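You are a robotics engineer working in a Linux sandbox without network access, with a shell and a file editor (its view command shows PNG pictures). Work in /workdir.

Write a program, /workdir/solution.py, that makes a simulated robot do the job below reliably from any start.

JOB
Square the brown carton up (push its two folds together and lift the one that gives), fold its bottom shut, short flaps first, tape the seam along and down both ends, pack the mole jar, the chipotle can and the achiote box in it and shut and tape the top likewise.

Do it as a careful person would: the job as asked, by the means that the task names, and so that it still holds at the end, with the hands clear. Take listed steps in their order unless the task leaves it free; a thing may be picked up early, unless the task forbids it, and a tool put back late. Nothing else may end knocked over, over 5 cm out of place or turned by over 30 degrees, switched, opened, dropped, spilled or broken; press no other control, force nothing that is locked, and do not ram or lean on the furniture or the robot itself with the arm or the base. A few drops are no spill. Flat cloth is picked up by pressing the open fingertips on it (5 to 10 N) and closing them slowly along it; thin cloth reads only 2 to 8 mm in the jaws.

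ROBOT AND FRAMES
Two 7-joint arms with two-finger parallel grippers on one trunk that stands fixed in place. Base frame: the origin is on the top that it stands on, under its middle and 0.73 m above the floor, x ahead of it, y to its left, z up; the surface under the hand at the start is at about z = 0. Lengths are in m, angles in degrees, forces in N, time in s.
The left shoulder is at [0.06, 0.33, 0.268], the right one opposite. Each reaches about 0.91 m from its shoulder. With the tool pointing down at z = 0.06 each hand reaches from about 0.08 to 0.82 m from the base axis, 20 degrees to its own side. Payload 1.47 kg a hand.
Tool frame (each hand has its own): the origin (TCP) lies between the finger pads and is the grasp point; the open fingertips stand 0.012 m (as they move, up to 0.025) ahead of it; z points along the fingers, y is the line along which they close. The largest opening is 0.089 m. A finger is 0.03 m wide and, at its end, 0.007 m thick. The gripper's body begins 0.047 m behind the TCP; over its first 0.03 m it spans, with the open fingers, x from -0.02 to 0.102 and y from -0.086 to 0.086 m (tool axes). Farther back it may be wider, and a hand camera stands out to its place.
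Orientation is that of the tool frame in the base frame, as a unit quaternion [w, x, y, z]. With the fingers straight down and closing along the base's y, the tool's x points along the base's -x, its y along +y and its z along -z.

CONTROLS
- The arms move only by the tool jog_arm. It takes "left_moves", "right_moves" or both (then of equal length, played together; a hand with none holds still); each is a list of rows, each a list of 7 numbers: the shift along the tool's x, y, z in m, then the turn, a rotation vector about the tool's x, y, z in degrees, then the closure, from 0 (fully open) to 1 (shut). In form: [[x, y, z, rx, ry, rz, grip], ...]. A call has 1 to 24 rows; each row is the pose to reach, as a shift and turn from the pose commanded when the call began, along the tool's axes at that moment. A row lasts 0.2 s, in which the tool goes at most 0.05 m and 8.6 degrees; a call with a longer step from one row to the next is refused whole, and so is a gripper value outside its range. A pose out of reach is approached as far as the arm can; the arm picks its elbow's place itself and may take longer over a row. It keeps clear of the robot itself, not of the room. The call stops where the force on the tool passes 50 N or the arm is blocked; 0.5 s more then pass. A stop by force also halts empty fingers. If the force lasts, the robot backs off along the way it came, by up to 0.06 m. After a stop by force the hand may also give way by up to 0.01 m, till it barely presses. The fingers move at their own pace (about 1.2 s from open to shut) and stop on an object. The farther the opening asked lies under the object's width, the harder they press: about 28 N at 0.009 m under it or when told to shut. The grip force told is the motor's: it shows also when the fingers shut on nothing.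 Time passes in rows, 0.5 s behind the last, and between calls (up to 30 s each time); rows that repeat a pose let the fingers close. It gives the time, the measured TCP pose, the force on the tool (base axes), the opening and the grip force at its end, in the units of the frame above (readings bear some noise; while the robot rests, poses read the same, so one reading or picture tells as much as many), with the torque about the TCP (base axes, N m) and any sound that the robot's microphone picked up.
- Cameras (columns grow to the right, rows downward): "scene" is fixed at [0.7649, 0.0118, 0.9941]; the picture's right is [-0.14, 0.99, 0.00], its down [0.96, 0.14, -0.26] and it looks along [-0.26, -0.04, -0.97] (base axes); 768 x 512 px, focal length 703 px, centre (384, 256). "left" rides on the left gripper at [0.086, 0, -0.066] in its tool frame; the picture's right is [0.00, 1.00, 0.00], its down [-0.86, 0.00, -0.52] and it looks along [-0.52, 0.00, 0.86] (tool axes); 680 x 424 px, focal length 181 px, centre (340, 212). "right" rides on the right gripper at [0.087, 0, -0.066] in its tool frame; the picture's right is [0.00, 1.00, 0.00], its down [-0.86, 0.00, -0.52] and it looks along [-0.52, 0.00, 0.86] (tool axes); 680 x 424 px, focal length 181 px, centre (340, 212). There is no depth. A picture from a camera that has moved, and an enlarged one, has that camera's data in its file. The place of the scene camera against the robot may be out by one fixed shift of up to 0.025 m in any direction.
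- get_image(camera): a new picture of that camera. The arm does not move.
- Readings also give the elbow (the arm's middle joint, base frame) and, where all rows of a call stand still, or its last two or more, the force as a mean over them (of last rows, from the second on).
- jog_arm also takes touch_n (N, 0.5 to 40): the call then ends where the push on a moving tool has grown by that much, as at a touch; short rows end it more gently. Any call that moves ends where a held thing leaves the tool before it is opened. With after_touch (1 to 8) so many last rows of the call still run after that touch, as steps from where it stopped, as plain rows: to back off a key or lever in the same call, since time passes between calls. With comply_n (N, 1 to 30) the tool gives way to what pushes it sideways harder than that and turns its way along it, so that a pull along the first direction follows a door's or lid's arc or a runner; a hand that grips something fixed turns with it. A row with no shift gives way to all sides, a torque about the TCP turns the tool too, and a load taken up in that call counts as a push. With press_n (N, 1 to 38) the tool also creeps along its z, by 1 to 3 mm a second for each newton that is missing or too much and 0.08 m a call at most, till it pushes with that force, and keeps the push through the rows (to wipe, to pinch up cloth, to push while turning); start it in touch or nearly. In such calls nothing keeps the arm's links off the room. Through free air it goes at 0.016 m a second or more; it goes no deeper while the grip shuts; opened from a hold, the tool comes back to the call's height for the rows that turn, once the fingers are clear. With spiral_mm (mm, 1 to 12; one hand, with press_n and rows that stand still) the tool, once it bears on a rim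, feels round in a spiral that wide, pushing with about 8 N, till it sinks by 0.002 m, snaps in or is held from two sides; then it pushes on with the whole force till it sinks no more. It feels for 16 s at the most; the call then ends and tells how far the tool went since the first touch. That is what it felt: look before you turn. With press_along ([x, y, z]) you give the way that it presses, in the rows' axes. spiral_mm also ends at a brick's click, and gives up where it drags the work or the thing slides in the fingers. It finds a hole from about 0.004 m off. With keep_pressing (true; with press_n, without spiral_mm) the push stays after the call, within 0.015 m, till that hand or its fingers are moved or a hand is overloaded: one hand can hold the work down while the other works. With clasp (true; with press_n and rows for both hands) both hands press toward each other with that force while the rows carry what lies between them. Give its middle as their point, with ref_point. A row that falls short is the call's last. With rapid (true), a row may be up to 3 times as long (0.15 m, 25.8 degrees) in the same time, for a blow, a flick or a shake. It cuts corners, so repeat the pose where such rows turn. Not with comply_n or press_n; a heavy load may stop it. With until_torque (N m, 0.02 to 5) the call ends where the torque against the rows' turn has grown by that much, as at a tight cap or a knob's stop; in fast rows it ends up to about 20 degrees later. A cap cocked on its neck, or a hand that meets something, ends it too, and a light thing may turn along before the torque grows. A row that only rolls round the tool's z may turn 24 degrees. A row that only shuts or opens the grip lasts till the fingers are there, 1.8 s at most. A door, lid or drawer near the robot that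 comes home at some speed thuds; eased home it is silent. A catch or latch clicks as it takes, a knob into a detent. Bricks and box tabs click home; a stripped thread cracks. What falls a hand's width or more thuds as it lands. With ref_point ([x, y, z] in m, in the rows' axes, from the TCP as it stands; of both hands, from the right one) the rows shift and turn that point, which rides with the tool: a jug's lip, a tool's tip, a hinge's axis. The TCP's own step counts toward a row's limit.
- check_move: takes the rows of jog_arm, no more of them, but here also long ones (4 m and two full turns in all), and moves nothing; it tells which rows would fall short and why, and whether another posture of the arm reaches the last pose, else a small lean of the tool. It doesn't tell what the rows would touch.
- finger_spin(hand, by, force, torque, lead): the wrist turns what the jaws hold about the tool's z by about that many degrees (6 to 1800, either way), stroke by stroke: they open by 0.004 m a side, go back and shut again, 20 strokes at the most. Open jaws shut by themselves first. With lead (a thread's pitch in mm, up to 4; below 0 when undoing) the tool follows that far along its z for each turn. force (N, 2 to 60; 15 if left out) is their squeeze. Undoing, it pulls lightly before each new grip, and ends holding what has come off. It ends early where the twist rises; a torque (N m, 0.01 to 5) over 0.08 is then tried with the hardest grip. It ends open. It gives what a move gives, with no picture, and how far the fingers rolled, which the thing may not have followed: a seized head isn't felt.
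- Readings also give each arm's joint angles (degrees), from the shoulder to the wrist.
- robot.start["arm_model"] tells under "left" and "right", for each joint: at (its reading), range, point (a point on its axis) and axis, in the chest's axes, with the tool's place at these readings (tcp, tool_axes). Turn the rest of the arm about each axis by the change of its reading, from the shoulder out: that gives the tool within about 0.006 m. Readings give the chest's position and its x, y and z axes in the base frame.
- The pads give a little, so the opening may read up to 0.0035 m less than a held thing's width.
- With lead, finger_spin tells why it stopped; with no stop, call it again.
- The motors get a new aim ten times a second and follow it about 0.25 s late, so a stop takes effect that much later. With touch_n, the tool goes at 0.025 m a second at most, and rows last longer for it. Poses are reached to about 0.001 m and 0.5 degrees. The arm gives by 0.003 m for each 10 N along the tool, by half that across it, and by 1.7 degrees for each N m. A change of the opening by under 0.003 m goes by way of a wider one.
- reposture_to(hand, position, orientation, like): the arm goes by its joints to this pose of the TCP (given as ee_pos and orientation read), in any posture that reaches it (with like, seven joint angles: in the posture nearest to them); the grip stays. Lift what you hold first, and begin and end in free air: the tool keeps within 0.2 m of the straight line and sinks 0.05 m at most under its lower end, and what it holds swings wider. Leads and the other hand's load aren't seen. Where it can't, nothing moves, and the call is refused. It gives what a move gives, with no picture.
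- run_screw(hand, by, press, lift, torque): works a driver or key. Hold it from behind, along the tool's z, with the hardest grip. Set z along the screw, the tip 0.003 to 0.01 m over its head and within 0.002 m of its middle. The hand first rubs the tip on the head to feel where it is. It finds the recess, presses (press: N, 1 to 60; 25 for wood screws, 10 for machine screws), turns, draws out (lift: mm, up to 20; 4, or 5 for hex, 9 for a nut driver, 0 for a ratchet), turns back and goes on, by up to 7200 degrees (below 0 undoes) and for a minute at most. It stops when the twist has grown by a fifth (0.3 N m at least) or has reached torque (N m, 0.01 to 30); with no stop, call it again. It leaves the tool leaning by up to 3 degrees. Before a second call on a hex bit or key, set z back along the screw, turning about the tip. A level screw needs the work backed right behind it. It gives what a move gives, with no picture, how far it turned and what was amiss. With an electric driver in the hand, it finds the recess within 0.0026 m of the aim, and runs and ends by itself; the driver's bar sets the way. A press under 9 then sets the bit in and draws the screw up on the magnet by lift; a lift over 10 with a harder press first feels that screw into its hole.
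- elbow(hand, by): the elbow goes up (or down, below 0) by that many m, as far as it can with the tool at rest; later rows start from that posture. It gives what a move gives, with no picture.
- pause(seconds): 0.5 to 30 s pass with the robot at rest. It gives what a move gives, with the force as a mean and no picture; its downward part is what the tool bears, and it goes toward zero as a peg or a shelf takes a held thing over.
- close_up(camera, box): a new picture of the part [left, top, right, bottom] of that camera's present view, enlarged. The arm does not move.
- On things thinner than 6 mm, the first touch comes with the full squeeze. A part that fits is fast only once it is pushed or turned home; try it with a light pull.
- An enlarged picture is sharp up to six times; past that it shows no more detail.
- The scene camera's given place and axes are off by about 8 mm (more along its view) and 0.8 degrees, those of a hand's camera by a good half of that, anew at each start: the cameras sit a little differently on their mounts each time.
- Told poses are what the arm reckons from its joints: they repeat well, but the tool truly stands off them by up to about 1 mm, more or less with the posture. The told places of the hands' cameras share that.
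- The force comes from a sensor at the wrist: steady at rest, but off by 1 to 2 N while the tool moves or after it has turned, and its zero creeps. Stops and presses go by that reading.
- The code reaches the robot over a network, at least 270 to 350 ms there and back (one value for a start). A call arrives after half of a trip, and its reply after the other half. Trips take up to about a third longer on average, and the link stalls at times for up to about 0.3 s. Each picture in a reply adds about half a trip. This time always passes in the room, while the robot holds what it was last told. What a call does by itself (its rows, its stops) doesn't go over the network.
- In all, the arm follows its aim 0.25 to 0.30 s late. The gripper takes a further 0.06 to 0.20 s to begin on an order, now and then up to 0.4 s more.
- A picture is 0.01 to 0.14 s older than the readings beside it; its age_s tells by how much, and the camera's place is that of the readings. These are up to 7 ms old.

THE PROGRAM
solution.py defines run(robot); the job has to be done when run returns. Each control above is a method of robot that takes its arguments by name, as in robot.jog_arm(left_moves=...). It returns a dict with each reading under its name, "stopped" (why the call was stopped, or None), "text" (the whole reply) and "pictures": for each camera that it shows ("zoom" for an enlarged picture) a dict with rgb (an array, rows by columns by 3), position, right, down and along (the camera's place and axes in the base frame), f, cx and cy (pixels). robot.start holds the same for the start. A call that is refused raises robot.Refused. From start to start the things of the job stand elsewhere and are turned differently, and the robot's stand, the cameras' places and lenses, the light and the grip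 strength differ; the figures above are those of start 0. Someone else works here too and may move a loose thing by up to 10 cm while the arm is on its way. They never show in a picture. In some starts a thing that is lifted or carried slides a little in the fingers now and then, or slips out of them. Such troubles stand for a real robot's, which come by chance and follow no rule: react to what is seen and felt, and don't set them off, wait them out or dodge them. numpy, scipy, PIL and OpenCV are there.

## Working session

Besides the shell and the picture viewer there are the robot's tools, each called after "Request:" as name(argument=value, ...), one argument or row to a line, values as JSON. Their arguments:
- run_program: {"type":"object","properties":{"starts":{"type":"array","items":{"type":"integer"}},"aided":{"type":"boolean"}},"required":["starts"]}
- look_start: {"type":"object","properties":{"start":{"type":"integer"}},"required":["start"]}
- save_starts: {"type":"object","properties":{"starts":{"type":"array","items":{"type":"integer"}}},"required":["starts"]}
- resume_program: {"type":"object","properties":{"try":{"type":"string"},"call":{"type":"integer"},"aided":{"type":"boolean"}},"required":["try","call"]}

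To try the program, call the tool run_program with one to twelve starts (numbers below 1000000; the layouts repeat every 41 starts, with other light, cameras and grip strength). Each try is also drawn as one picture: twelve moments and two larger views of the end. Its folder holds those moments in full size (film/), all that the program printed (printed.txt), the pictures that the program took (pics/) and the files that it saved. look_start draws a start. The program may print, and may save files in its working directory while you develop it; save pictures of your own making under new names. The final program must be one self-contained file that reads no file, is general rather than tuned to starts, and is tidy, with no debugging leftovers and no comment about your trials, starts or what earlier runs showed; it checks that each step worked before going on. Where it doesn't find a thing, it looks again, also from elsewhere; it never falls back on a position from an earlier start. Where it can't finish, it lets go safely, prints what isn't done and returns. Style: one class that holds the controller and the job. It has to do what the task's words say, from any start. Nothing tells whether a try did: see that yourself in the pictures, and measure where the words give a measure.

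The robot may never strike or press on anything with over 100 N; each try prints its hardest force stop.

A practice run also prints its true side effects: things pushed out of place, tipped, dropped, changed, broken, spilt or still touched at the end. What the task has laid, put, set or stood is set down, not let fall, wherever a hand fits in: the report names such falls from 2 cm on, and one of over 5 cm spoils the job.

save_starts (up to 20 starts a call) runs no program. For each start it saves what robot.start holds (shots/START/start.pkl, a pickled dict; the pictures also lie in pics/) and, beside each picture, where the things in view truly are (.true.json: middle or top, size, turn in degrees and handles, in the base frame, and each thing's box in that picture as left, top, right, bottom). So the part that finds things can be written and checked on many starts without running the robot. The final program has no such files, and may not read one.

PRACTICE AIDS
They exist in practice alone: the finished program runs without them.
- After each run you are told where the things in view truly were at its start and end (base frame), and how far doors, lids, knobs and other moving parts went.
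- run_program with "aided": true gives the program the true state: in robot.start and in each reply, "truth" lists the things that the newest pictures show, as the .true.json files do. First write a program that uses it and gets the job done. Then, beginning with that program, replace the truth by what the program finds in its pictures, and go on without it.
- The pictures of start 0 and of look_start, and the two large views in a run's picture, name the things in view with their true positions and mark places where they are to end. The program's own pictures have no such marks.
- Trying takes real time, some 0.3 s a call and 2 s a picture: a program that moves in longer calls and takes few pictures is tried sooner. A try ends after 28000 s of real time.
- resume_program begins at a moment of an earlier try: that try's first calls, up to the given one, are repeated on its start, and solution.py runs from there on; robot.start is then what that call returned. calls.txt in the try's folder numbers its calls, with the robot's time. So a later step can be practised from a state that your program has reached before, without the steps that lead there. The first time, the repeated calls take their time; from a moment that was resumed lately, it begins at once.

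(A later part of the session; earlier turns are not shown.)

```bash
cd /workdir && cat src/f_pack.py && cat src/d_find.py
```

```text
    # ------------------------------------------------------------- packing

    @staticmethod
    def goods_grasp(name, point, out, play, lean=None, roll=0):
        """The left hand at a thing that stands at a point, with its camera toward out and its fingers this much wider."""
        height, offset, usual = GRASPS[name]
        lean = usual if lean is None else lean
        return (point + offset * out + (height + 0.02 * abs(sin(roll))) * UP, rot(out, roll) @ frame(-UP * cos(lean) - out * sin(lean), out),
                1 - (WIDTHS[name] + play) / OPENING if play else 1.0)

    @staticmethod
    def berth(name, pose):
        """Where a thing is to stand, and the side for the hand's camera.

        The three stand in a row across the middle, where the short flaps pass them when they are creased."""
        middle, along, across = axes_of(pose, left=True)
        side = {"mole jar": 1, "chipotle can": -1}.get(name)
        return (middle + 0.054 * side * across, -side * across) if side else (middle + 0.009 * along, -along)

    def pick(self, name):
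        def way(pose, option):
            roll, onward, turn = option
            grasp = self.goods_grasp(name, vec(*pose[:2], 0), rot(UP, turn + pose[2] * boxy) @ X, 0.024, roll=roll)
            return [grasp] + onward * [moved(grasp, 0.215 * UP), *(step["left"] for step in self.stow_way(name, self.pose["carton"]))]

        boxy, toward = name == "achiote box", heading(self.berth(name, self.pose["carton"])[1])
        turns = (0, 180) if boxy else [toward + turn for turn in sorted(range(-180, 180, 20), key=abs)]
        self.take("left", name, way, list(product((0, 14, -14) if boxy else (0,), (1, 0), turns)))
        self.shift("left", 0.1 * UP, step=0.015)

    def stow_way(self, name, pose, _=None, play=0):
        """The way down into the carton. The box ends short of its berth, where the fingers have room beside it."""
        point, out = self.berth(name, pose)
        lean = GRASPS[name][2]
        track = (0.215, 0.018, 15 * (name == "mole jar")), (0.125, 0.014, 2), (0.085, 0.014, 2), (0.068, 0.003, lean), (0.026, 0, lean)
        if name == "achiote box":
            track = (0.215, -0.039, lean), (0.03, -0.039, lean)
        return [{"left": self.goods_grasp(name, point + off * out + rise * UP, out, play, tilt)} for rise, off, tilt in track]

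    def leave_berth(self, name):
        """Lets go of a thing and takes the hand out of the carton."""
        steps = self.stow_way(name, self.pose["carton"], play=0.009)[::-1]
        print("set", self.aim["left"][0] - steps[0]["left"][0], self.force("left"))  # DEV
        self.held.pop("left", None)
        self.grip("left", steps[0]["left"][2])
        self.move(steps, step=0.015, turn=4)
        self.go("left", moved(self.aim["left"], 0.02 * UP, 0.0))

    def seen_inside(self, name):
        """How far from its berth a thing's top is seen in the carton."""
        views, top = self.find("carton")[1:2], SHAPES[name][-1:]
        point, out = self.berth(name, self.pose["carton"])
        if name == "achiote box":
            views[0].hide(drum(0.032, 0.07, 0.074, self.berth("mole jar", self.pose["carton"])[0]))
        pose = search(views, top, *around((*point[:2], heading(out)), 0.09 if self.failures else 0.045, 0.015))
        self.report(name, pose, quality(views, top, pose)); print("berth", pose[:2] - point[:2])  # DEV
        if quality(views, top, pose) < 0.45:
            raise Trouble(f"the {name} is not to be seen in the carton")
        return vec(*pose[:2], 0) - point

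    def nudge(self, name, off):
        """Grips a thing where it stands in the carton and slides it to its berth: the box in short hops."""
        hops = int(np.ceil(norm(off) / 0.021)) if name == "achiote box" else 1
        steps = self.stow_way(name, self.pose["carton"] + off / hops, play=0.012)
        low = moved(steps[-1]["left"], -0.024 * UP)
        for step in steps:
            self.come_down(step)
        for _ in range(hops):
            self.grip("left", low[2])
            self.come_down({"left": low})
            self.grip("left", 1.0)
            self.shift("left", 0.002 * UP - off / hops, step=0.004, touch_n=6)
        self.leave_berth(name)

    def stow(self, name):
        self.set_for(PACKING, *((partial(self.stow_way, other), [None]) for other in GOODS if other in self.pose))
        self.pick(name)
        steps = self.approach("carton", partial(self.stow_way, name))[0]
        if not self.move(steps[1:], step=0.008, turn=3, touch_n=4):
            self.show("blocked")  # DEV
            raise Trouble(f"the {name} does not go in")
        if self.shift("left", -0.036 * UP, step=0.002, touch_n=4):
            raise Trouble(f"the {name} does not reach the bottom")
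        self.leave_berth(name)

    def pack(self, name):
        """Puts a thing in the carton, unless it has fallen into it, and sees that it stands in its berth."""
        if name in self.pose and (not self.failures or self.attempt(f"find the {name} on the table", partial(self.find, name))):
            self.stow(name)
        else:
            self.reach(self.stow_way(name, self.pose["carton"], play=0.03)[:1])
        for _ in range(4):
            off = self.seen_inside(name)
            self.things.pop(name, None)
            self.pose.pop(name, None)
            if norm(off) < 0.009:
                return
            self.nudge(name, off)
        raise Trouble(f"the {name} does not stay in its place in the carton")

    # ------------------------------------------------------------- the job

    def steps(self):
        def shut(side):
            return [(f"set the carton straight to shut its {side}", self.face_the_gun),
                    (f"fold the short {side} flaps", self.fold_short_flaps), (f"fold the long {side} flaps", self.fold_long_flaps),
                    (f"tape the first half of the {side} seam", self.tape_half), ("turn the carton round", self.turn_round),
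                    (f"tape the second half of the {side} seam", self.tape_half)]

        return [("find the things", self.survey), ("square the carton", self.square), ("stand it bottom up", partial(self.tip_over, 0, "tube")),
                *shut("bottom"), ("lay it on its side", partial(self.tip_over, 1, "lying")), ("stand it upright", partial(self.tip_over, 2, "open")),
                *((f"pack the {name}", partial(self.pack, name)) for name in GOODS), *shut("top"), ("take the hands away", self.stand_back)]

    def back_off(self, for_good=False):
        """Lifts the hands off the work and puts back what they hold."""
        if "carton" in self.pose:
            self.note("carton", self.pose["carton"])
        self.holding_down &= not for_good
        for hand in HANDS[self.holding_down:]:
            for _ in range(4):
                if self.hand_gap(hand, [self.aim[hand]], ("leaflet", "room")) < 0.02:
                    self.shift(hand, 0.05 * UP, step=0.01, touch_n=15)
        for hand in list(self.held):
            self.put_back(hand)

    def attempt(self, text, *actions):
        """Tells whether the actions have worked."""
        try:
            for action in actions:
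                action()
        except (Trouble, self.robot.Refused) as trouble:
            print(f"Trying to {text}: {trouble}.")
            self.trouble(text, trouble)  # DEV
            return False
        return True

    def do_job(self):
        steps = self.steps()
        for number, (text, step) in enumerate(steps):
            if not self.begin(number, text): continue  # DEV
            for self.failures in range(TRIES):
                if self.attempt(text, step):
                    break
                self.attempt("back off", partial(self.back_off, self.failures == TRIES - 1))
            else:
                self.attempt("take the hands away", self.stand_back)
                print("Not done: " + "; ".join(text for text, _ in steps[number:]) + ".")
                return
        print("The carton is packed, and taped shut at the bottom and the top.")


def run(robot):
    Packer(robot).do_job()

    # ------------------------------------------------------------- finding

    def views(self, pictures):
        balls = [np.concatenate(part) for part in zip(*(self.standing(h) for h in HANDS))]
        return [View(picture, self.cameras[name], *balls) for name, picture in pictures.items()]

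    def look(self, cameras=("scene", "left", "right")):
        return self.views({name: self.robot.get_image(camera=name)["pictures"][name] for name in cameras})

    def size(self):
        return np.ptp(SHAPES[self.form][0][0].reshape(-1, 3), axis=0)

    def outline(self, name):
        """Prisms that hold a thing."""
        if name == "tape gun":
            parts = slab(0.14, 0.03, 0, 0.048), slab(0.106, 0.12, 0, 0.058, HUB - 0.007 * Y), slab(0.08, 0.07, 0, 0.056, (0.21, -0.012, 0))
            return [as_it_lies(part, self.lie) for part in parts]
        if name == "leaflet":
            return [slab(0.01, 0.42, 0, 0.3) @ LEAFLET_LEAN.T]
        if name in GOODS:
            return [slab(*GOODS[name][:2], 0, GOODS[name][2] + CARD)]
        if name == "carton" and self.form == "open":
            return SHAPES["open"][0][0]
        length, width, height = (0.3, 0.15, 0.014) if name == "tray" else self.size()
        return [slab(length, width, 0, height)]

    def note(self, name, pose):
        """Records where a thing is, also as an obstacle."""
        self.pose[name], self.things[name] = np.array(pose, float), []
        for prism in self.outline(name):
            corners = placed(prism, pose)
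            R = frame(placed(prism[1, 0], pose[:3]) - placed(prism[0, 0], pose[:3]), corners[0, 0] - corners[0, 1])
            self.things[name].append(block(corners.mean((0, 1)), R, np.ptp(corners.reshape(-1, 3) @ R, axis=0)))

    def hide(self, views, name):
        for view in views:
            for prism in self.outline(name):
                view.hide(placed(prism * (1.03, 1.03, 1), self.pose[name]))

    def spy(self, views, name, *ranges):
        """Looks for a thing in the views and records it. Tells whether it is there."""
        found = []
        for form in {"carton": [self.form], "tape gun": LIES}.get(name, [name]):
            pose = search(views, SHAPES[form], *ranges)
            self.report(name, pose, quality(views, SHAPES[form], pose))  # DEV
            if quality(views, SHAPES[form], pose) > LEAST_QUALITY.get(name if name == "carton" else form, 0.15):
                found.append((likeness(views, SHAPES[form], pose[None])[0], form, pose))
                if form == name:
                    break
        if not found:
            return False
        _, form, pose = max(found)
        if name == "tape gun":
            self.lie = form
        self.note(name, pose)
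        return True

    def spy_near(self, views, name, reach, pose):
        if name == "carton":
            bulk = [block((*pose[:2], self.size()[2] / 2), rot(UP, pose[2]), self.size())]
            for view in views:  # from close by, a flap that stands a little askew would count for too much
                view.trust *= np.clip(gap_to_blocks(view.place[None], 0, bulk) / 0.35, 0.05, 1) ** 2
            slant = [(-30, 90, 15)] if self.form == "lying tube" else []
            return self.spy(views, name, *around(pose, reach, 0.04, 24 if reach < 0.2 else 84, 12), *slant)
        if name == "tape gun":
            hub = search(views, [(drum(0.037, 0.053, 0.055), "some red", 1)], *around(placed(HUB, pose), reach + 0.05, 0.025))
            return self.spy(views, name, *around((*hub[:2], pose[2]), 0.14, 0.02, 180, 10))
        return self.spy(views, name, *around(pose, reach, 0.02, 60 * (name == "achiote box"), 60))

    def find(self, name, cameras=("scene", "left", "right")):
        """Looks for a thing near its last place and, if it is not there, all round from above."""
        for reach in (0.12, 0.4):
            views = self.look(cameras)
            for other in self.pose if name != "carton" else ():
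                if other == "carton" or reach > 0.2 and other not in (name, "tray"):
                    self.hide(views, other)
            if self.spy_near(views, name, reach, self.pose[name]):
                return views
            if reach < 0.2:
                self.stand_back()
                cameras = self.cameras
        raise Trouble(f"the {name} is not to be seen as it should be")

    def near_side(self, hand):
        """How near to the robot a hand can stay, clear of the leaflet."""
        return max(self.arm[hand].points[0, 0] + 0.44, self.pose.get("leaflet", [0.4])[0] + 0.15)

    def stand_back(self):
        """Takes the free hands up to where their cameras overlook the table: after each failure to other places."""
        apart, rise = ((0.24, 0), (0.34, 0.04), (0.16, 0.07))[self.failures % 3]
        height, ahead = (0.24, 0) if self.form == "flat" and not self.failures else (0.33 + rise, 0.5)
        free = [h for h in HANDS if h not in self.held and not (self.holding_down and h == "left")]
        if free:
            self.reach([{h: (vec(self.near_side(h), -0.08 + apart * SIDE[h], height), frame(ahead * X - UP, X), 0.0) for h in free}])

    def fence(self, spare=(-0.01, -0.01)):
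        """Keeps the arms from what may stand beside and behind the things on the table, beyond this much room to the right and left."""
        sides = [middle[1] + s * np.abs(R[1]) @ half for name, blocks in self.things.items()
                 if name in ("tape gun", "tray") for middle, R, half in blocks for s in (-1, 1)]
        right, left = self.free = min([self.free[0]] + [y - spare[0] for y in sides]), max([self.free[1]] + [y + spare[1] for y in sides])
        back = min(-0.2, *(arm.points[0, 0] - 0.18 for arm in self.arm.values()))
        self.things["table"] = [block((0.4, 0, -0.05), np.eye(3), (2, 2, 0.1))]
        self.things["room"] = [block((0.3, right - 0.1, 0.5), np.eye(3), (2, 0.2, 2)),
                               block((0.3, left + 0.5, 0.07), np.eye(3), (1.4, 1, 0.2)),
                               block((0.3, left + 0.56, 0.1), np.eye(3), (1.4, 1, 0.28)),
                               block((0, 0, 0.5), np.eye(3), (0.08, 0.08, 1)),
                               block((back - 0.1, 0, 0.5), np.eye(3), (0.2, 3, 2))]

    def spy_flat(self, views):
        """Finds the flat carton and learns from it how each camera shows colours."""
        for view in views:
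            table = view.sample(mesh((0.3, 0.7, 0.02), (-0.55, 0.4, 0.02), 0))
            if np.isfinite(table).any():
                view.camera.brown[:2] += np.nanpercentile(table, 40, 0)[:2] + (0.19, 0.24)
        if not self.spy(views, "carton", (0.3, 0.8, 0.03), (-0.4, 0.4, 0.03), (6, 180, 12)):
            return False
        for view in views:
            card = view.sample(placed(mesh((-0.17, 0.17, 0.02), (-0.1, 0.1, 0.02), 0.01), self.pose["carton"]))
            if np.isfinite(card).mean() > 0.2:
                view.camera.brown += np.nanmedian(card, 0)
        return True

    def survey(self):
        """Finds everything on the table, from two sides, and calibrates the cameras on the flat carton."""
        board = (0.2, 0.55, 0.03), (-0.3, 0.3, 0.033), (-48, 49, 12)
        pictures = {name: self.robot.get_image(camera=name)["pictures"][name] for name in self.cameras} \
            if self.things else self.robot.start["pictures"]
        first, views = self.views(pictures), self.views(pictures)
        if self.spy_flat(views):
            self.hide(views, "carton")
        self.spy(views, "leaflet", *board)
        self.fence()
        self.stand_back()
        views = self.look()
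        if not self.spy_flat(views):
            raise Trouble("the flat carton is not to be seen")
        pose = calibrate(views + [v for v in first if v.camera.trust == 1], self.pose["carton"])
        # The slot between the upper flaps lies toward the fold that stays on the table.
        slots = [np.nansum([np.nanmean(np.min(view.sample(placed(mesh((s - 0.012, s + 0.0121, 0.002), (-0.095, 0.1, 0.19), 0.012), pose))
                                              .reshape(2, -1, 3)[..., 2], 1)) for view in views])
                 for s in ((SHORT - LONG) / 2, (LONG - SHORT) / 2)]
        self.note("carton", pose + (0, 0, 180 * (slots[1] < slots[0] - 0.3)))
        self.report("carton", self.pose["carton"], slots[0] - slots[1])  # DEV
        self.table_end = pose[0] + 0.04
        self.hide(views, "carton")
        if self.spy(views, "leaflet", *board):
            self.hide(views, "leaflet")
        else:
            raise Trouble("the leaflet is not to be seen")
        goods = list(GOODS)[::1 if self.failures == 2 else -1]
        for name, beside in zip(["tape gun", *goods], [None, None, *goods]):
            if not (beside and self.spy_near(views, name, 0.16, self.pose[beside]) or self.spy_near(views, name, 0.56, vec(0.45, 0, 180))):
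                raise Trouble(f"the {name} is not to be seen")
            self.hide(views, name)
        self.spy(views, "tray", *around(np.median([self.pose[name] for name in GOODS], 0), 0.04, 0.008, 88, 4))
        self.fence((0.09, 0.02))

    def approach(self, name, way, options=(None,), cameras=("scene", "left", "right")):
        """Brings the hands to the start of way(pose, option) and looks again. Gives the steps and the option that suits."""
        for _ in range(4):
            was = self.pose[name]
            option = self.choose(partial(way, was), options(was) if callable(options) else options,
                                 (name, "table", "tray" * (name in GOODS)), first=2 if name in GOODS else None)[0]
            self.reach(way(was, option))
            start = dict(self.aim)
            self.find(name, cameras)
            steps = way(self.pose[name], option)
            if all(steps_between(start[h], steps[0][h], 0.03, 12) == 1 and self.aim[h] is start[h] for h in steps[0]):
                self.move(steps[:1])
                return steps, option
        raise Trouble(f"the {name} does not stay in its place")

    def off_leaflet(self, pose, margin=0.015):
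        """The carton's pose, moved out as far as it takes to keep its foot off the leaflet."""
        foot, out, _ = axes_of(self.pose["leaflet"])
        short = margin - ((placed(slab(*self.size()[:2], 0, 0), pose) - foot) @ out).min()
        return pose + max(short, 0) * out

    def rim(self, pose):
        """Points round the carton's foot."""
        corners = slab(*self.size()[:2], 0.006, 0)[0]
        return placed(np.concatenate([np.linspace(a, b, 16) for a, b in zip(corners, np.roll(corners, 1, 0))]), pose)

    def crowding(self, pose):
        """By how much the carton would stand too near to other things or too far out."""
        return max(pose[0] - self.table_end, 0) + sum(
            max(room - gap_to_blocks(self.rim(pose), 0, self.things.get(name, [])), 0)
            for name, room in (("tape gun", 0.09), ("tray", 0.04), *((name, 0.1) for name in GOODS)))

    def best_place(self, headings, *needs):
        """A pose for the carton in which the hands have room for each (way, options) that is needed."""
        now, places = self.pose["carton"], []
        for (rank, turn), y, margin in product(enumerate(headings), np.arange(-0.21, 0.1, 0.03), (0.015, 0.04, 0.075, 0.11)):
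            pose = self.off_leaflet(vec(0.43 + margin, y, now[2] + wrap(turn - now[2], 180)), margin)
            far = max(norm(pose[:2] - arm.points[0, :2]) for arm in self.arm.values())
            places.append((abs(far - 0.58) + 0.2 * abs(pose[1]) + 0.012 * rank + 3 * self.crowding(pose), pose))
        places = [pose for _, pose in sorted(places, key=lambda p: p[0])]
        stay = self.form != "lying tube" and min(abs(wrap(turn - now[2], 180)) for turn in headings) < 6
        best, choice = -np.inf, None
        for pose in [now] * int(stay) + places[:8] + places[8:60:3]:
            self.note("carton", pose)
            mark = np.inf
            for way, options in needs:
                if mark > best:
                    mark = min(mark, self.choose(partial(way, pose), options, best=best)[1])
            if mark > best:
                best, choice = mark, pose
            if best > ROOMY - 0.1:
                break
        self.note("carton", now)
        if best < 0.4: print("place", round(best, 2), choice)  # DEV
        return choice
```

```bash
cd /workdir && diff src_058/e_job.py src/e_job.py | head -220; sed -n 275,297p src/e_job.py
```

```text
54a55,67
>     def slide(self, name, way, options, newtons):
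>         """Presses the right hand's fingertips on a thing and slides it over the table. way(pose, option) gives their first and last pose."""
>         def steps(pose, option):
>             first, last = way(pose, option)
>             return [{"right": w} for w in (moved(first, (0.18 - first[0][2]) * UP), moved(first, 0.01 * UP), last)]
> 
>         _, low, end = self.approach(name, steps, options)[0]
>         self.come_down(low)
>         if not self.press("right", -UP, newtons, self.force("right"), 0.0005, 0.025):
>             raise Trouble(f"the fingertips have missed the {name}")
>         self.go("right", moved(end["right"], (self.aim["right"][0] - end["right"][0]) * UP), step=0.008, turn=2, touch_n=14)
>         self.shift("right", 0.08 * UP)
> 
57c70
<     def fold_step(self, pose, angle, gap=0.0, rise=0.0, sink=0.0):
---
>     def fold_step(self, pose, angle, gap=0.0, rise=0.0, sink=0.0, seat=0.0):
60c73,74
<         Each has an edge of a fingertip in the groove of its fold, or stands a gap off it."""
---
>         Each has an edge of a fingertip in the groove of its fold, or stands a gap off it.
>         rise lifts both hands, sink lowers the one at the upper fold and seat the one on the table."""
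64c78
<         low = middle - (LONG / 2 + gap + CARD * sin(angle)) * along + (0.03 * sin(lean) + rise) * UP
---
>         low = middle - (LONG / 2 + gap + CARD * sin(angle)) * along + (0.03 * sin(lean) + rise - seat) * UP
84,85c98
<             touch = [poke(placed(vec(-0.02, 0, 0.014), p), axes_of(p)[2], 0, 0.0) for p in (pose, goal)]
<             return [{"right": w} for w in (moved(touch[0], 0.14 * UP), moved(touch[0], 0.008 * UP), touch[1])]
---
>             return [poke(placed(vec(-0.02, 0, 0.014), p), axes_of(p)[2], 0, 0.0) for p in (pose, goal)]
94,98c107
<         steps = self.approach("carton", way, [goal])[0]
<         self.move(steps[1:2])
<         self.press("right", -UP, 7, self.force("right"), 0.0005, 0.02)
<         self.go("right", moved(steps[2]["right"], (self.aim["right"][0] - steps[2]["right"][0]) * UP), step=0.008, turn=2)
<         self.shift("right", 0.08 * UP)
---
>         self.slide("carton", way, [goal], 7)
120,125c129,140
<         rest = self.squeeze()
<         self.move([self.fold_step(wall, start, -0.007)], step=0.004)
<         if start < 10:
<             if self.squeeze() - rest < 3:
<                 raise Trouble("the fingers have missed the folds")
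<             self.move([self.fold_step(wall, 7, -0.014), self.fold_step(wall, 7, -0.02 - 0.003 * self.failures)], step=0.003)
---
>         rest, flat = self.squeeze(), start < 10
> 
>         def push(way, least, **options):
>             if not self.move(way, **options):
>                 self.move([self.fold_step(wall, start, -0.007), steps[1]], step=0.012)
>                 raise Trouble("the fold does not give")
>             if flat and self.squeeze() - rest < least:
>                 raise Trouble("a finger has come off its fold")
> 
>         push([self.fold_step(wall, start, gap, seat=0.001) for gap in (0.007, -0.007)], 3, step=0.004)
>         if flat:
>             push([self.fold_step(wall, 7, gap, seat=0.001) for gap in (-0.014, -0.02 - 0.002 * self.failures)], 12, step=0.003)
128,130c143,144
<         if not (self.move(steps[3:9], step=0.012, touch_n=12) and self.move(steps[9:], step=0.012)):
<             self.move([self.fold_step(wall, start, -0.007), steps[1]], step=0.012)
<             raise Trouble("the fold does not give")
---
>         push(steps[3:9], 2, step=0.012, touch_n=12)
>         push(steps[9:], -np.inf, step=0.012)
145c159
<         out, inward = -axes_of(wall)[1], min(self.near_side() - self.aim[stay][0][0], 0) * X
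---
>         out, inward = -axes_of(wall)[1], min(self.near_side(stay) - self.aim[stay][0][0], 0) * X
402c416
<         """Looks how the gun lies and, if it has fallen on edge or upside down, turns it the right way up."""
---
>         """Looks how the fallen gun lies, draws it into reach and turns it the right way up."""
406c420,428
<         for _ in range(4):
---
>         def draw_in(pose, option):
>             top = placed(as_it_lies(HUB + 0.029 * UP, self.lie), pose) + 0.029 * UP
>             by = (placed(HUB, self.home["tape gun"][0]) - top) * (1, 1, 0)
>             return [poke(top + s * unit(by), rot(UP, option[0]) @ X, option[1], 0.45, edge=-0.015) for s in (0, min(norm(by), 0.18))]
> 
>         def grasp(tilt):
>             return [{"right": w} for w in self.gun_grasp(self.pose["tape gun"], tilt)]
> 
>         for _ in range(6):
409,411c431,440
<             if self.lie == "tape gun":
<                 return
<             if self.lie == "upside down":
---
>             self.fence()
>             if self.lie == "on edge":
>                 steps = self.approach("tape gun", push, (0, -20), ("scene", "right"))[0]
>                 self.come_down(steps[1])
>                 self.move(steps[2:], step=0.005, touch_n=6)
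>                 self.shift("right", 0.08 * UP)
>             elif (norm(placed(HUB, self.pose["tape gun"]) - placed(HUB, self.home["tape gun"][0])) > 0.04
>                   and self.choose(grasp, GUN_TILTS, ("tape gun", "table"))[1] < 0.2):
>                 self.slide("tape gun", draw_in, list(product((0, 40, -40), (0, -15, -30))), 11)
>             elif self.lie == "upside down":
417,420c446
<                 steps = self.approach("tape gun", push, (0, -20), ("scene", "right"))[0]
<                 self.come_down(steps[1])
<                 self.move(steps[2:], step=0.005, touch_n=6)
<                 self.shift("right", 0.08 * UP)
---
>                 return
436,437c462,463
<         """Brings the gun to the start of a strip, and looks how it then lies in the fingers."""
<         if self.failures:
---
>         """Lifts the gun off the table and tells how wide its handle looks."""
>         if "tape gun" in self.home:
441c467,472
<         self.shift("right", 0.1 * UP, step=0.012)
---
>         self.shift("right", 0.08 * UP, step=0.012)
>         return gripped
> 
>     def bring_gun(self):
>         """Brings the gun to the start of a strip, and looks how it then lies in the fingers."""
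>         gripped = self.take_gun()
456,457c487,488
<         wall = -END - ROLLER_RADIUS
<         track = (wall - 0.03, 0.04), (wall - 0.011, -0.05 if self.upright else -0.056), (wall, 0.02), (0.035, 0.012), (0.06, 0.13)
---
>         wall, low = -END - ROLLER_RADIUS, -0.05 if self.upright else -0.056
>         track = (wall - 0.04, low), (wall - 0.005, low), (wall, 0.02), (0.035, 0.012), (0.045, 0.055), (wall - 0.045, 0.05)
473,474d503
<         self.move(steps[:1])
<         self.call("pause", seconds=0.5)
482c511,512
<         self.go("right", self.roller_at(wall - 0.006, -0.008), self.roller_at(wall, 0.026), self.roller_at(wall + 0.028, 0.024), step=0.008)
---
>         hop = (-0.006, -0.008), (0, 0.026), (0.024, 0.025), (0.028, 0.017)
>         self.go("right", *(self.roller_at(wall + on, height) for on, height in hop), step=0.012)
489c519,520
<         self.go("right", self.roller_at(0.035, 0.03), steps[-1]["right"], step=0.015)
---
>         self.new_strip = True
>         self.move(steps[-2:] + steps[:1], step=0.03)
512a544
>         self.new_strip = False
517,524c549,560
<         if self.holding_down:
<             self.face_the_end()
<             self.find("carton")
<         else:
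<             self.hold_down()
<         self.take_gun()
<         self.lay_strip()
<         self.put_back("right")
---
>         if not self.new_strip:
>             if self.holding_down:
>                 self.face_the_end()
>                 self.find("carton")
>             else:
>                 self.hold_down()
>             self.bring_gun()
>             self.lay_strip()
>         if "tape gun" in self.home:
>             if not self.held:
>                 self.take_gun()
>             self.put_back("right")
                stop = self.off_leaflet(vec(x, goal[1] + aside, 90 + 45 * np.sign(lead) - skew))
                needs = self.clasp_needs(partial(course, skew, stop))
                mark = min(self.choose(partial(way, now), styles, best=best)[1] for way, styles in needs)
                if mark > best and (not aside or gap_to_blocks(self.rim(stop), 0, self.blocks(("carton", "table", "leaflet"))) > 0.025):
                    best, end = mark, stop
                if best > 0.3:
                    break
            self.carry(partial(course, skew, end), self.form, end)
            if last:
                return
        raise Trouble("the carton does not turn")

    def set_for(self, headings, *needs, near=None):
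        """Moves the carton, if need be, to where the hands have room for what is needed; near picks which way round."""
        goal = self.best_place(headings, *needs).copy()
        if near is not None:
            goal[2] += 180 * round((near - goal[2]) / 180)
        if (goal != self.pose["carton"]).any():
            self.swivel(goal)

    # ------------------------------------------------------------- folding

    def deck(self):
```

```bash
cd /workdir && grep -l "slipped" runs/06[24]_*/out.txt; for f in $(grep -l "gun has slipped" runs/06[24]_*/out.txt); do echo "#### $f"; grep -n -B9 -A2 "gun has slipped" $f | cut -c1-170 | head -40; done; cat dev/gunlog.py
```

```text
runs/062_start12/out.txt
runs/062_start345292/out.txt
runs/064_start240996/out.txt
#### runs/062_start12/out.txt
159- see gun 0.709 -0.509 160 q0.83 err -3 -1 0.6
160-handle -1.3
161-roll [ 2.9 -4.2 -0.2] 2
162-roll [ 2.9 -4.2 -0.8] 3
163-wall 0.002590961012029259
164-roll [ 0.1 -0.9  7.1] 5
165-roll [ 0.7 -0.7  7.8] 7
166-roll [ 0.6 -0.8  7.8] 8
167-halt in row 13 (right hand): the held thing left the tool; the commanded pose is now the measured
168:Trying to tape the second half of the top seam: the tape gun has slipped from the fingers.
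169-TROUBLE 663 put_back>set_down>reach>glide>go>move>check_held
170- see gun 0.117 -0.800 35 q0.00 err -762 -539 44.5
#### runs/062_start345292/out.txt
49- see gun 0.698 -0.475 170 q0.83 err 0 -0 1.0
50-handle -1.4
51-roll [ 1.9 -3.8 -0.4] 1
52-roll [ 2.2 -4.4 -0.2] 2
53-wall -0.0006569796234741458
54-roll [ 0.4 -0.8  7.7] 4
55-roll [ 0.5 -0.8  8.5] 6
56-roll [ 0.4 -0.8  7.7] 7
57-halt in row 11 (right hand): the held thing left the tool; the commanded pose is now the measured
58:Trying to tape the first half of the bottom seam: the tape gun has slipped from the fingers.
59-TROUBLE 190 put_back>set_down>reach>glide>go>move>check_held
60- see gun 0.126 -0.761 25 q0.00 
#### runs/064_start240996/out.txt
165- see gun 0.722 -0.464 175 q0.77 
166-handle -0.9
167-roll [ 3.4 -4.4 -0.1] 2
168-roll [ 3.5 -4.2 -0.2] 3
169-wall 0.0008679696050496351
170-roll [ 0.6 -0.8  7.9] 5
171-roll [ 0.9 -0.7  7.4] 7
172-roll [ 0.1 -0.4  7.8] 8
173-halt in row 14 (right hand): the held thing left the tool; the commanded pose is now the measured
174:Trying to tape the second half of the top seam: the tape gun has slipped from the fingers.
175-TROUBLE 654 lay_strip>move>check_held
176- see gun 0.755 -0.613 271 q-0.22 
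import sys; sys.path.insert(0,'/workdir/dev')
from lib import *
L=readlog('runs/'+sys.argv[1])
for k in range(int(sys.argv[2]),int(sys.argv[3])):
    c,a,r=L[k]
    if 'right_ee_pos' not in r: continue
    T={t['name']:t for t in r.get('truth',[])}; g=T.get('red tape gun'); w,x,y,z=r['right_orientation']; R=Rot.from_quat([x,y,z,w]).as_matrix()
    print(k,c[:3],[h[0] for h in a if 'moves' in h],r['right_ee_pos'],r['right_wrist_force'],r['right_gripper_width'],g and np.round(1e3*R.T@(np.array(g['centre'])-r['right_ee_pos'])),g and np.round(1e3*R.T@(np.array(g['handles'][0])-r['right_ee_pos'])),(r.get('heard') or '').count('rip'))
```

```bash
cd /workdir && python3 dev/gunlog.py 062_start12 650 664; echo; python3 dev/gunlog.py 062_start345292 180 191; echo;  python3 dev/gunlog.py 064_start240996 644 655; sed -n 655,665p runs/062_start12/calls.txt | cut -c1-150; sed -n 183,192p runs/062_start345292/calls.txt | cut -c1-150;  sed -n 648,656p runs/064_start240996/calls.txt | cut -c1-150; for f in runs/0[3-6]*_start*/out.txt; do grep -H -A1 "gun has slipped" $f | grep TROUBLE | cut -c1-120; done
```

```text
650 jog ['r'] [0.6402, -0.2353, 0.3081] [0.1, -0.3, -3.6] 0.022 [-45.  18.   8.] [48. -0.  8.] 0
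651 jog ['r'] [0.6407, -0.2352, 0.3043] [0.2, -0.2, -3.5] 0.022 [-46.  18.   7.] [48.  0.  8.] 0
652 jog ['r'] [0.6405, -0.2354, 0.2993] [0.2, -0.2, -3.4] 0.022 [-46.  18.   8.] [48.  0.  8.] 0
653 jog ['r'] [0.641, -0.2356, 0.2976] [0.3, -0.6, 0.6] 0.022 [-46.  17.   7.] [48. -0.  8.] 1
654 jog ['r'] [0.6414, -0.2357, 0.2966] [0.3, -1.0, 4.9] 0.022 [-46.  18.   8.] [48.  0.  8.] 0
655 jog ['r'] [0.6413, -0.2354, 0.2966] [0.5, -1.1, 4.9] 0.022 [-46.  18.   8.] [48. -0.  8.] 0
656 jog ['r'] [0.641, -0.2354, 0.2966] [0.4, -0.6, 3.3] 0.022 [-46.  17.   8.] [48. -0.  9.] 0
657 jog ['r'] [0.6193, -0.202, 0.2969] [0.3, -1.1, 3.6] 0.022 [-46.  17.   7.] [47.  0.  8.] 1
658 jog ['l'] [0.6194, -0.2018, 0.2967] [0.6, -1.1, 3.9] 0.022 [-46.  17.   7.] [48.  0.  8.] 0
659 jog ['r'] [0.5916, -0.1604, 0.2965] [0.9, -0.9, 4.3] 0.022 [-46.  18.   8.] [48.  1.  8.] 2
660 jog ['r'] [0.5645, -0.1193, 0.2967] [0.8, -1.0, 4.3] 0.022 [-46.  17.   8.] [48. -0.  8.] 1
661 jog ['r'] [0.6791, -0.2941, 0.2382] [0.1, -0.3, -3.4] 0.022 [-46.  17.   8.] [48.  0.  8.] 0
662 jog ['r'] [0.6726, -0.4188, 0.1753] [0.1, -0.3, 0.3] 0.0 [ -10. -123.  207.] [  69. -129.  260.] 0
663 pau [] [0.6724, -0.418, 0.1747] [0.1, -0.1, 0.3] 0.0 [  -9. -122.  207.] [  70. -128.  260.] 0

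180 jog ['r'] [0.6046, -0.2065, 0.386] [0.5, 0.5, 0.7] 0.022 [-50.  17.   8.] [43. -1.  9.] 1
181 jog ['r'] [0.605, -0.2068, 0.3857] [0.4, 0.1, 3.4] 0.022 [-50.  17.   9.] [43. -1.  9.] 0
182 jog ['r'] [0.5848, -0.1725, 0.3856] [0.7, 0.1, 4.0] 0.022 [-50.  16.   9.] [43. -1.  9.] 1
183 jog ['l'] [0.5847, -0.1723, 0.3855] [0.5, -0.2, 4.3] 0.022 [-50.  16.   9.] [44. -1.  9.] 0
184 jog ['r'] [0.5847, -0.1722, 0.3855] [0.5, 0.0, 4.1] 0.022 [-50.  16.   9.] [44. -1.  9.] 0
185 jog ['r'] [0.5591, -0.1294, 0.3855] [0.8, 0.1, 4.8] 0.022 [-50.  16.   9.] [44. -1.  9.] 2
186 jog ['r'] [0.5593, -0.1294, 0.3855] [0.6, 0.6, 3.4] 0.022 [-50.  16.   9.] [44. -1.  9.] 0
187 jog ['r'] [0.5334, -0.0861, 0.3854] [0.7, 0.1, 4.0] 0.022 [-50.  16.   9.] [44. -0.  9.] 1
188 jog ['r'] [0.639, -0.2652, 0.3164] [0.1, 0.9, -3.1] 0.022 [-50.  16.   9.] [44. -1.  9.] 0
189 jog ['r'] [0.6491, -0.3822, 0.2122] [0.2, -0.1, 0.1] 0.0 None None 0
190 pau [] [0.6487, -0.3823, 0.2117] [0.1, 0.4, 0.7] 0.0 None None 0

644 jog ['r'] [0.6638, -0.2408, 0.2592] [4.9, -5.1, -5.0] 0.0218 None None 1
645 jog ['r'] [0.664, -0.2409, 0.2788] [5.0, -4.9, -5.1] 0.0218 None None 1
646 jog ['r'] [0.6516, -0.2215, 0.307] [1.8, -0.5, -5.0] 0.0218 None None 0
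647 jog ['r'] [0.6514, -0.2215, 0.3026] [1.8, -0.1, -4.9] 0.0218 None None 0
648 jog ['r'] [0.6523, -0.2218, 0.3012] [1.9, -1.0, 2.3] 0.0218 None None 1
649 jog ['r'] [0.6304, -0.1893, 0.3012] [2.1, -1.5, 3.0] 0.0218 None None 1
650 jog ['l'] [0.6304, -0.1889, 0.301] [2.0, -1.2, 2.8] 0.0218 None None 0
651 jog ['r'] [0.6012, -0.1473, 0.301] [2.4, -1.4, 2.5] 0.0218 None None 2
652 jog ['r'] [0.5729, -0.1066, 0.301] [1.6, -1.1, 2.9] 0.0218 None None 1
653 jog ['r'] [0.6907, -0.2781, 0.2394] [1.6, -0.2, -0.6] 0.0 None None 0
654 pau [] [0.6907, -0.2781, 0.2396] [1.7, -0.2, -0.6] 0.0 None None 0
655 1202.8 s jog_arm
656 1203.9 s jog_arm
657 1206.6 s jog_arm
658 1208.5 s jog_arm
659 1211.9 s jog_arm
660 1215.2 s jog_arm
661 1220.4 s jog_arm
662 1223.7 s jog_arm
663 1226.5 s pause
664 1229.3 s reposture_to
665 1231.2 s reposture_to
183 331.5 s jog_arm
184 332.6 s jog_arm
185 335.9 s jog_arm
186 337.0 s jog_arm
187 340.3 s jog_arm
188 345.5 s jog_arm
189 348.6 s jog_arm
190 351.5 s pause
191 354.5 s reposture_to
192 357.2 s reposture_to
648 1176.4 s jog_arm
649 1179.1 s jog_arm
650 1181.1 s jog_arm
651 1184.4 s jog_arm
652 1187.6 s jog_arm
653 1191.8 s jog_arm
654 1194.6 s pause
655 1197.3 s reposture_to
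656 1199.6 s reposture_to
runs/041_start3/out.txt-TROUBLE 142 take_gun>shift>go>move>check_held
runs/047_start16/out.txt-TROUBLE 539 take_gun>reach>swing>check_held
runs/052_start16/out.txt-TROUBLE 607 shift>go>move>settle>move>check_held
runs/052_start16/out.txt-TROUBLE 661 grip>go>move>check_held
runs/055_start32/out.txt-TROUBLE 173 put_back>set_down>reach>glide>go>move>check_held
runs/055_start32/out.txt-TROUBLE 760 take_gun>shift>go>move>check_held
runs/056_start16/out.txt-TROUBLE 644 take_gun>shift>go>move>settle>move>check_held
runs/062_start12/out.txt-TROUBLE 663 put_back>set_down>reach>glide>go>move>check_held
runs/062_start345292/out.txt-TROUBLE 190 put_back>set_down>reach>glide>go>move>check_held
runs/064_start240996/out.txt-TROUBLE 654 lay_strip>move>check_held
```

```bash
cd /workdir && cat dev/dry.py | head -120; cat dev/drystate.py; cat dev/gunpath.py; grep -n "^[A-Z_, ]* = " src/a_geom.py src/b_sight.py | cut -c1-210
```

```text
"""Dry run of all steps in the kinematic mock: python3 dev/dry.py START [first last]; sensor checks are ignored."""
import os; os.environ['OMP_NUM_THREADS']=os.environ['OPENBLAS_NUM_THREADS']='1'
import sys,glob,re,time,os,pickle,traceback,numpy as np
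sys.path.insert(0,'/workdir/dev'); sys.path.insert(0,'/workdir')
from mock import Mock
np.set_printoptions(precision=3, suppress=True, linewidth=160)
def load():
    src=''
    for f in sorted(glob.glob('/workdir/src/*.py')):
        s=open(f).read()
        if os.path.basename(f)[0]>='e':
            s=s.replace('raise Trouble(','(')
            s=''.join(l for l in s.splitlines(True) if '# DEV' not in l or 'DRY' in l)
        src+=s
    ns={}; f='/tmp/dry_src_%d.py'%(os.getpid()%50); open(f,'w').write(src); exec(compile(src,f,'exec'),ns); return ns
def true(ns,s):
    import tab
    vec,rot,UP=ns['vec'],ns['rot'],ns['UP']; T=tab.truth(s); o={}
    i=T['brown carton inside']; o['carton']=vec(*(i['top']+rot(UP,i['yaw']-90)@vec(-.045,.085,0))[:2],i['yaw'])
    t=T['carton leaflet']; o['leaflet']=vec(*(t['centre']+rot(UP,t['yaw']-90)@vec(.096,0,0))[:2],t['yaw']-90)
    if 'red tape gun' in T: g=T['red tape gun']; o['tape gun']=vec(*(g['centre']+rot(UP,g['yaw'])@vec(-.092,-.017,0))[:2],g['yaw'])
    if 'aluminum tray' in T: g=T['aluminum tray']; o['tray']=vec(*g['centre'][:2],g['yaw']+90)
    for n in ns['GOODS']:
        if n in T: o[n]=vec(*T[n]['centre'][:2],T[n]['yaw'])
    o.setdefault('tape gun',vec(*{30:(.812,-.444,186),16:(.71,-.364,185),18:(.688,-.432,170),7:(.713,-.509,161),8:(.649,-.47,160),4:(.636,-.414,196),5:(.676,-.427,157)}.get(s,(o['carton'][0]+.08,-.46,180))))
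    j,c,b=ns['GOODS']; o.setdefault(c,o.get('tray',vec(.4,.3,0)))
    if j not in o: o[j]=2*o[c]-o[b]
    if b not in o: o[b]=vec(*(2*o[c]-o[j])[:2],o['tray'][2]+90)
    return o
def make(start):
    ns=load()
    class Dry(ns['Packer']):
        def report(s,*a): pass
        def show(s,*a): pass
        def survey(s):
            if os.environ.get('SEE'): return ns['Packer'].survey(s)
            for n,p in true(ns,start).items(): s.note(n,p)
            s.fence((.09,.02)); s.table_end=s.pose['carton'][0]+.04; s.stand_back()
        def find(s,name,cameras=None): return []
        def press(s,*a,**k): return True
        def check_strip(s,*a,**k): s.new_strip=False
        def seen_inside(s,name): return np.zeros(3)
        def check_held(s): pass
        def handle_width(s): return 70.
        def squeeze(s): s.sq=getattr(s,'sq',0)+5; return s.sq
        def force(s,h): return np.array([0,0,10.*s.holding_down*(h=='left')])
        def width(s,h): return 0
    d=Dry(Mock(ns,start)); return ns,d
def one(a):
    import io,contextlib
    start,last=a; ns,d=make(start); T=time.process_time(); out=''
    for k,(text,f) in enumerate(d.steps()[:last+1]):
        buf=io.StringIO(); bad=False
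        with contextlib.redirect_stdout(buf):
            try: f()
            except ns['Trouble'] as e: print('TROUBLE',e,[x.name for x in traceback.extract_tb(e.__traceback__)][1:]); bad=True
        if buf.getvalue(): out+='\n   [%d] '%k+buf.getvalue().strip().replace('\n','; ')
        if k in (3,7,14,18): out+=' (%.2f %.2f %.0f)'%tuple(d.pose['carton']%(9,9,180)-(0,9*(d.pose['carton'][1]<0),0))
        if bad: break
    return re.sub(r'(?<=\d)\.(?=[ \]])','',re.sub(r'(?<=\S) +',' ','%d: cpu %.0f'%(start,time.process_time()-T)+out))
if __name__=='__main__':
    from multiprocessing import Pool
    last=int(sys.argv[2]) if len(sys.argv)>2 else 99
    starts=range(41) if sys.argv[1]=='all' else [int(a) for a in sys.argv[1].split(',')]
    for o in Pool(2).imap(one,[(s,last) for s in starts]): print(o,flush=True)
import sys; sys.path.insert(0,'/workdir/dev')
from dry import *
def at(start,k):
    ns,d=make(start); S=pickle.load(open('/workdir/dev/drystates/drystate_%d.pkl'%start,'rb'))[k]
    d.__dict__.update(S[0]); d.robot.q,d.robot.g,d.robot.cmd=S[1:]; d.reply=d.robot.rep(); return ns,d
"""Where the held gun's hub goes in dry runs: beyond its home x, and how high."""
import sys; sys.path.insert(0,'/workdir/dev')
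from drystate import *
import io,contextlib
def one(start):
  out=''
  for k in (6,8,17,19):
    ns,d=at(start,k); m=d.robot; rec=[]; n=[0]
    hub=np.array([-.084,.026,.008])
    def wrap(f):
        def g(*a,**k):
            q0=m.q['right'][0].copy(); r=f(*a,**k)
            if 'right' in d.held:
                p,R=m.arm['right'].pose(np.linspace(q0,m.q['right'][0],8)); rec.append(p+R@hub)
                if os.environ.get('V'): sys.stderr.write('%s %s %s\n'%(f.__name__,rec[-1][-1],m.q['right'][0].round()))
            return r
        return g
    m.jog_arm=wrap(m.jog_arm); m.reposture_to=wrap(m.reposture_to)
    with contextlib.redirect_stdout(io.StringIO()):
        try: d.tape_half()
        except ns['Trouble'] as e: out+=' TROUBLE %s'%e
    edge=d.pose['tape gun'][0]+.12
    P=np.vstack(rec); out+=' | %.0f: x %.2f z %.2f len %.1f n %d'%(d.pose['carton'][2]%180,P[:,0].max()-edge,P[:,2].max(),np.linalg.norm(np.diff(P,axis=0),axis=1).sum(),len(rec))
  return '%d %s'%(start,out)
if __name__=='__main__':
    from multiprocessing import Pool
    for o in Pool(2).imap(one,[int(a) for a in sys.argv[1].split(',')]): print(o,flush=True)
src/a_geom.py:11:HANDS = ("left", "right")
src/a_geom.py:12:OTHER = {"left": "right", "right": "left"}
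src/a_geom.py:13:SIDE = {"left": 1, "right": -1}
src/a_geom.py:14:X, Y, UP = np.eye(3)
src/a_geom.py:104:OPENING = 0.0888
src/a_geom.py:105:TIP = 0.025  # the shut fingertips stand this far ahead of the TCP
src/a_geom.py:106:AWKWARD = vec(5, 0, 8, 0, 3, 0, 1) * 1e-4  # what each degree of a joint takes off a posture's mark
src/a_geom.py:110:ARM_BALLS = np.array([
src/a_geom.py:140:    R = turn @ frame(-UP * cos(lean) - out * sin(lean), out)
src/a_geom.py:164:        R = np.eye(3) + sin(angle) * self.skew + (1 - cos(angle)) * (self.skew @ self.skew)
src/b_sight.py:5:LONG, SHORT, WALL, FLAP, CARD = 0.24, 0.17, 0.101, 0.086, 0.004  # the carton's panels
src/b_sight.py:6:END, FLANK = LONG / 2 + CARD, SHORT / 2 + CARD  # from its middle to the outer faces of its walls
src/b_sight.py:7:TUBE = WALL / 2 + FLAP  # from its middle to the rim of its open flaps
src/b_sight.py:8:TALL, LOW = WALL + FLAP + CARD / 2, WALL + CARD  # its height with one side open and with both shut
src/b_sight.py:9:HUB = vec(0.129, 0.026, 0)  # middle of the tape roll, from the middle of the gun's handle
src/b_sight.py:10:GOODS = {"mole jar": (0.054, 0.054, 0.068), "chipotle can": (0.056, 0.056, 0.046), "achiote box": (0.085, 0.045, 0.03)}
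src/b_sight.py:35:LIES = {"tape gun": (0, 0, 0.029), "upside down": (180, 4.5, 0.02), "on edge": (-90, 20.6, 0.032)}
src/b_sight.py:36:HANDLE = slab(0.128, 0.022, 0.013, 0.045, (0.002, 0, 0))
src/b_sight.py:37:REELS = drum(0.053, 0.005, 0.053, HUB), drum(0.013, 0.005, 0.053, (0.233, -0.034, 0))  # the tape roll and the roller
src/b_sight.py:38:SLEEVE = np.array(sides(2 * TUBE) + [slab(CARD, 2 * FLANK - CARD, CARD, 2 * TUBE - CARD, s * (END - CARD / 2) * X) for s in (-1, 1)])
src/b_sight.py:39:LEAFLET_LEAN = rot(Y, -25.4)
src/b_sight.py:41:SHAPES = {
src/b_sight.py:64:COLOURS = {
src/b_sight.py:76:LEAST_QUALITY = {"carton": 0.55, "tape gun": 0.3, "leaflet": 0.08, "tray": 0.06}
src/b_sight.py:257:PARTED = "held thing"  # a stop with these words also comes when fingers that pressed on something come off it
src/b_sight.py:258:GUN_GRIP = 0.045  # the fingers take the handle this far from its middle, toward the roll
src/b_sight.py:259:GUN_TILTS = (0, -6, -12)  # how the gun may sit in the fingers, best first: with a tilt the hand reaches farther
src/b_sight.py:260:ROLLER, ROLLER_RADIUS = vec(-0.191, -0.033, 0.008), 0.012  # in the frame of the tool that holds the gun
src/b_sight.py:261:TRIES = 5  # at each step
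src/b_sight.py:263:TIPPING, TAPING, PACKING = (95, 105, 85, 115, 75), (97, 106, 115, 123), (105, 95, 115, 85, 125, 75)
src/b_sight.py:264:ROOMY = 0.6  # a mark at which a way is good enough
src/b_sight.py:265:ROLLS = (10, 0, 20, -10, 32, -22, 45, -35)  # how far a hand may lean toward the robot, best first
src/b_sight.py:266:STYLES = [(roll, lean) for lean in (0, 20) for roll in ROLLS]  # likewise for a clasp, with more lean to the side
src/b_sight.py:268:GRASPS = {"mole jar": (0.052, 0.006, 17), "chipotle can": (0.048, 0.006, 17), "achiote box": (0.034, 0.002, 8)}
src/b_sight.py:269:WIDTHS = {"tape gun": 0.022, **{name: size[1] for name, size in GOODS.items()}}
src/b_sight.py:271:LOADS = {"tape gun": [(-.188, -.034, .008, .03), (-.084, .026, .008, .058), (-.14, -.025, .008, .03),
```

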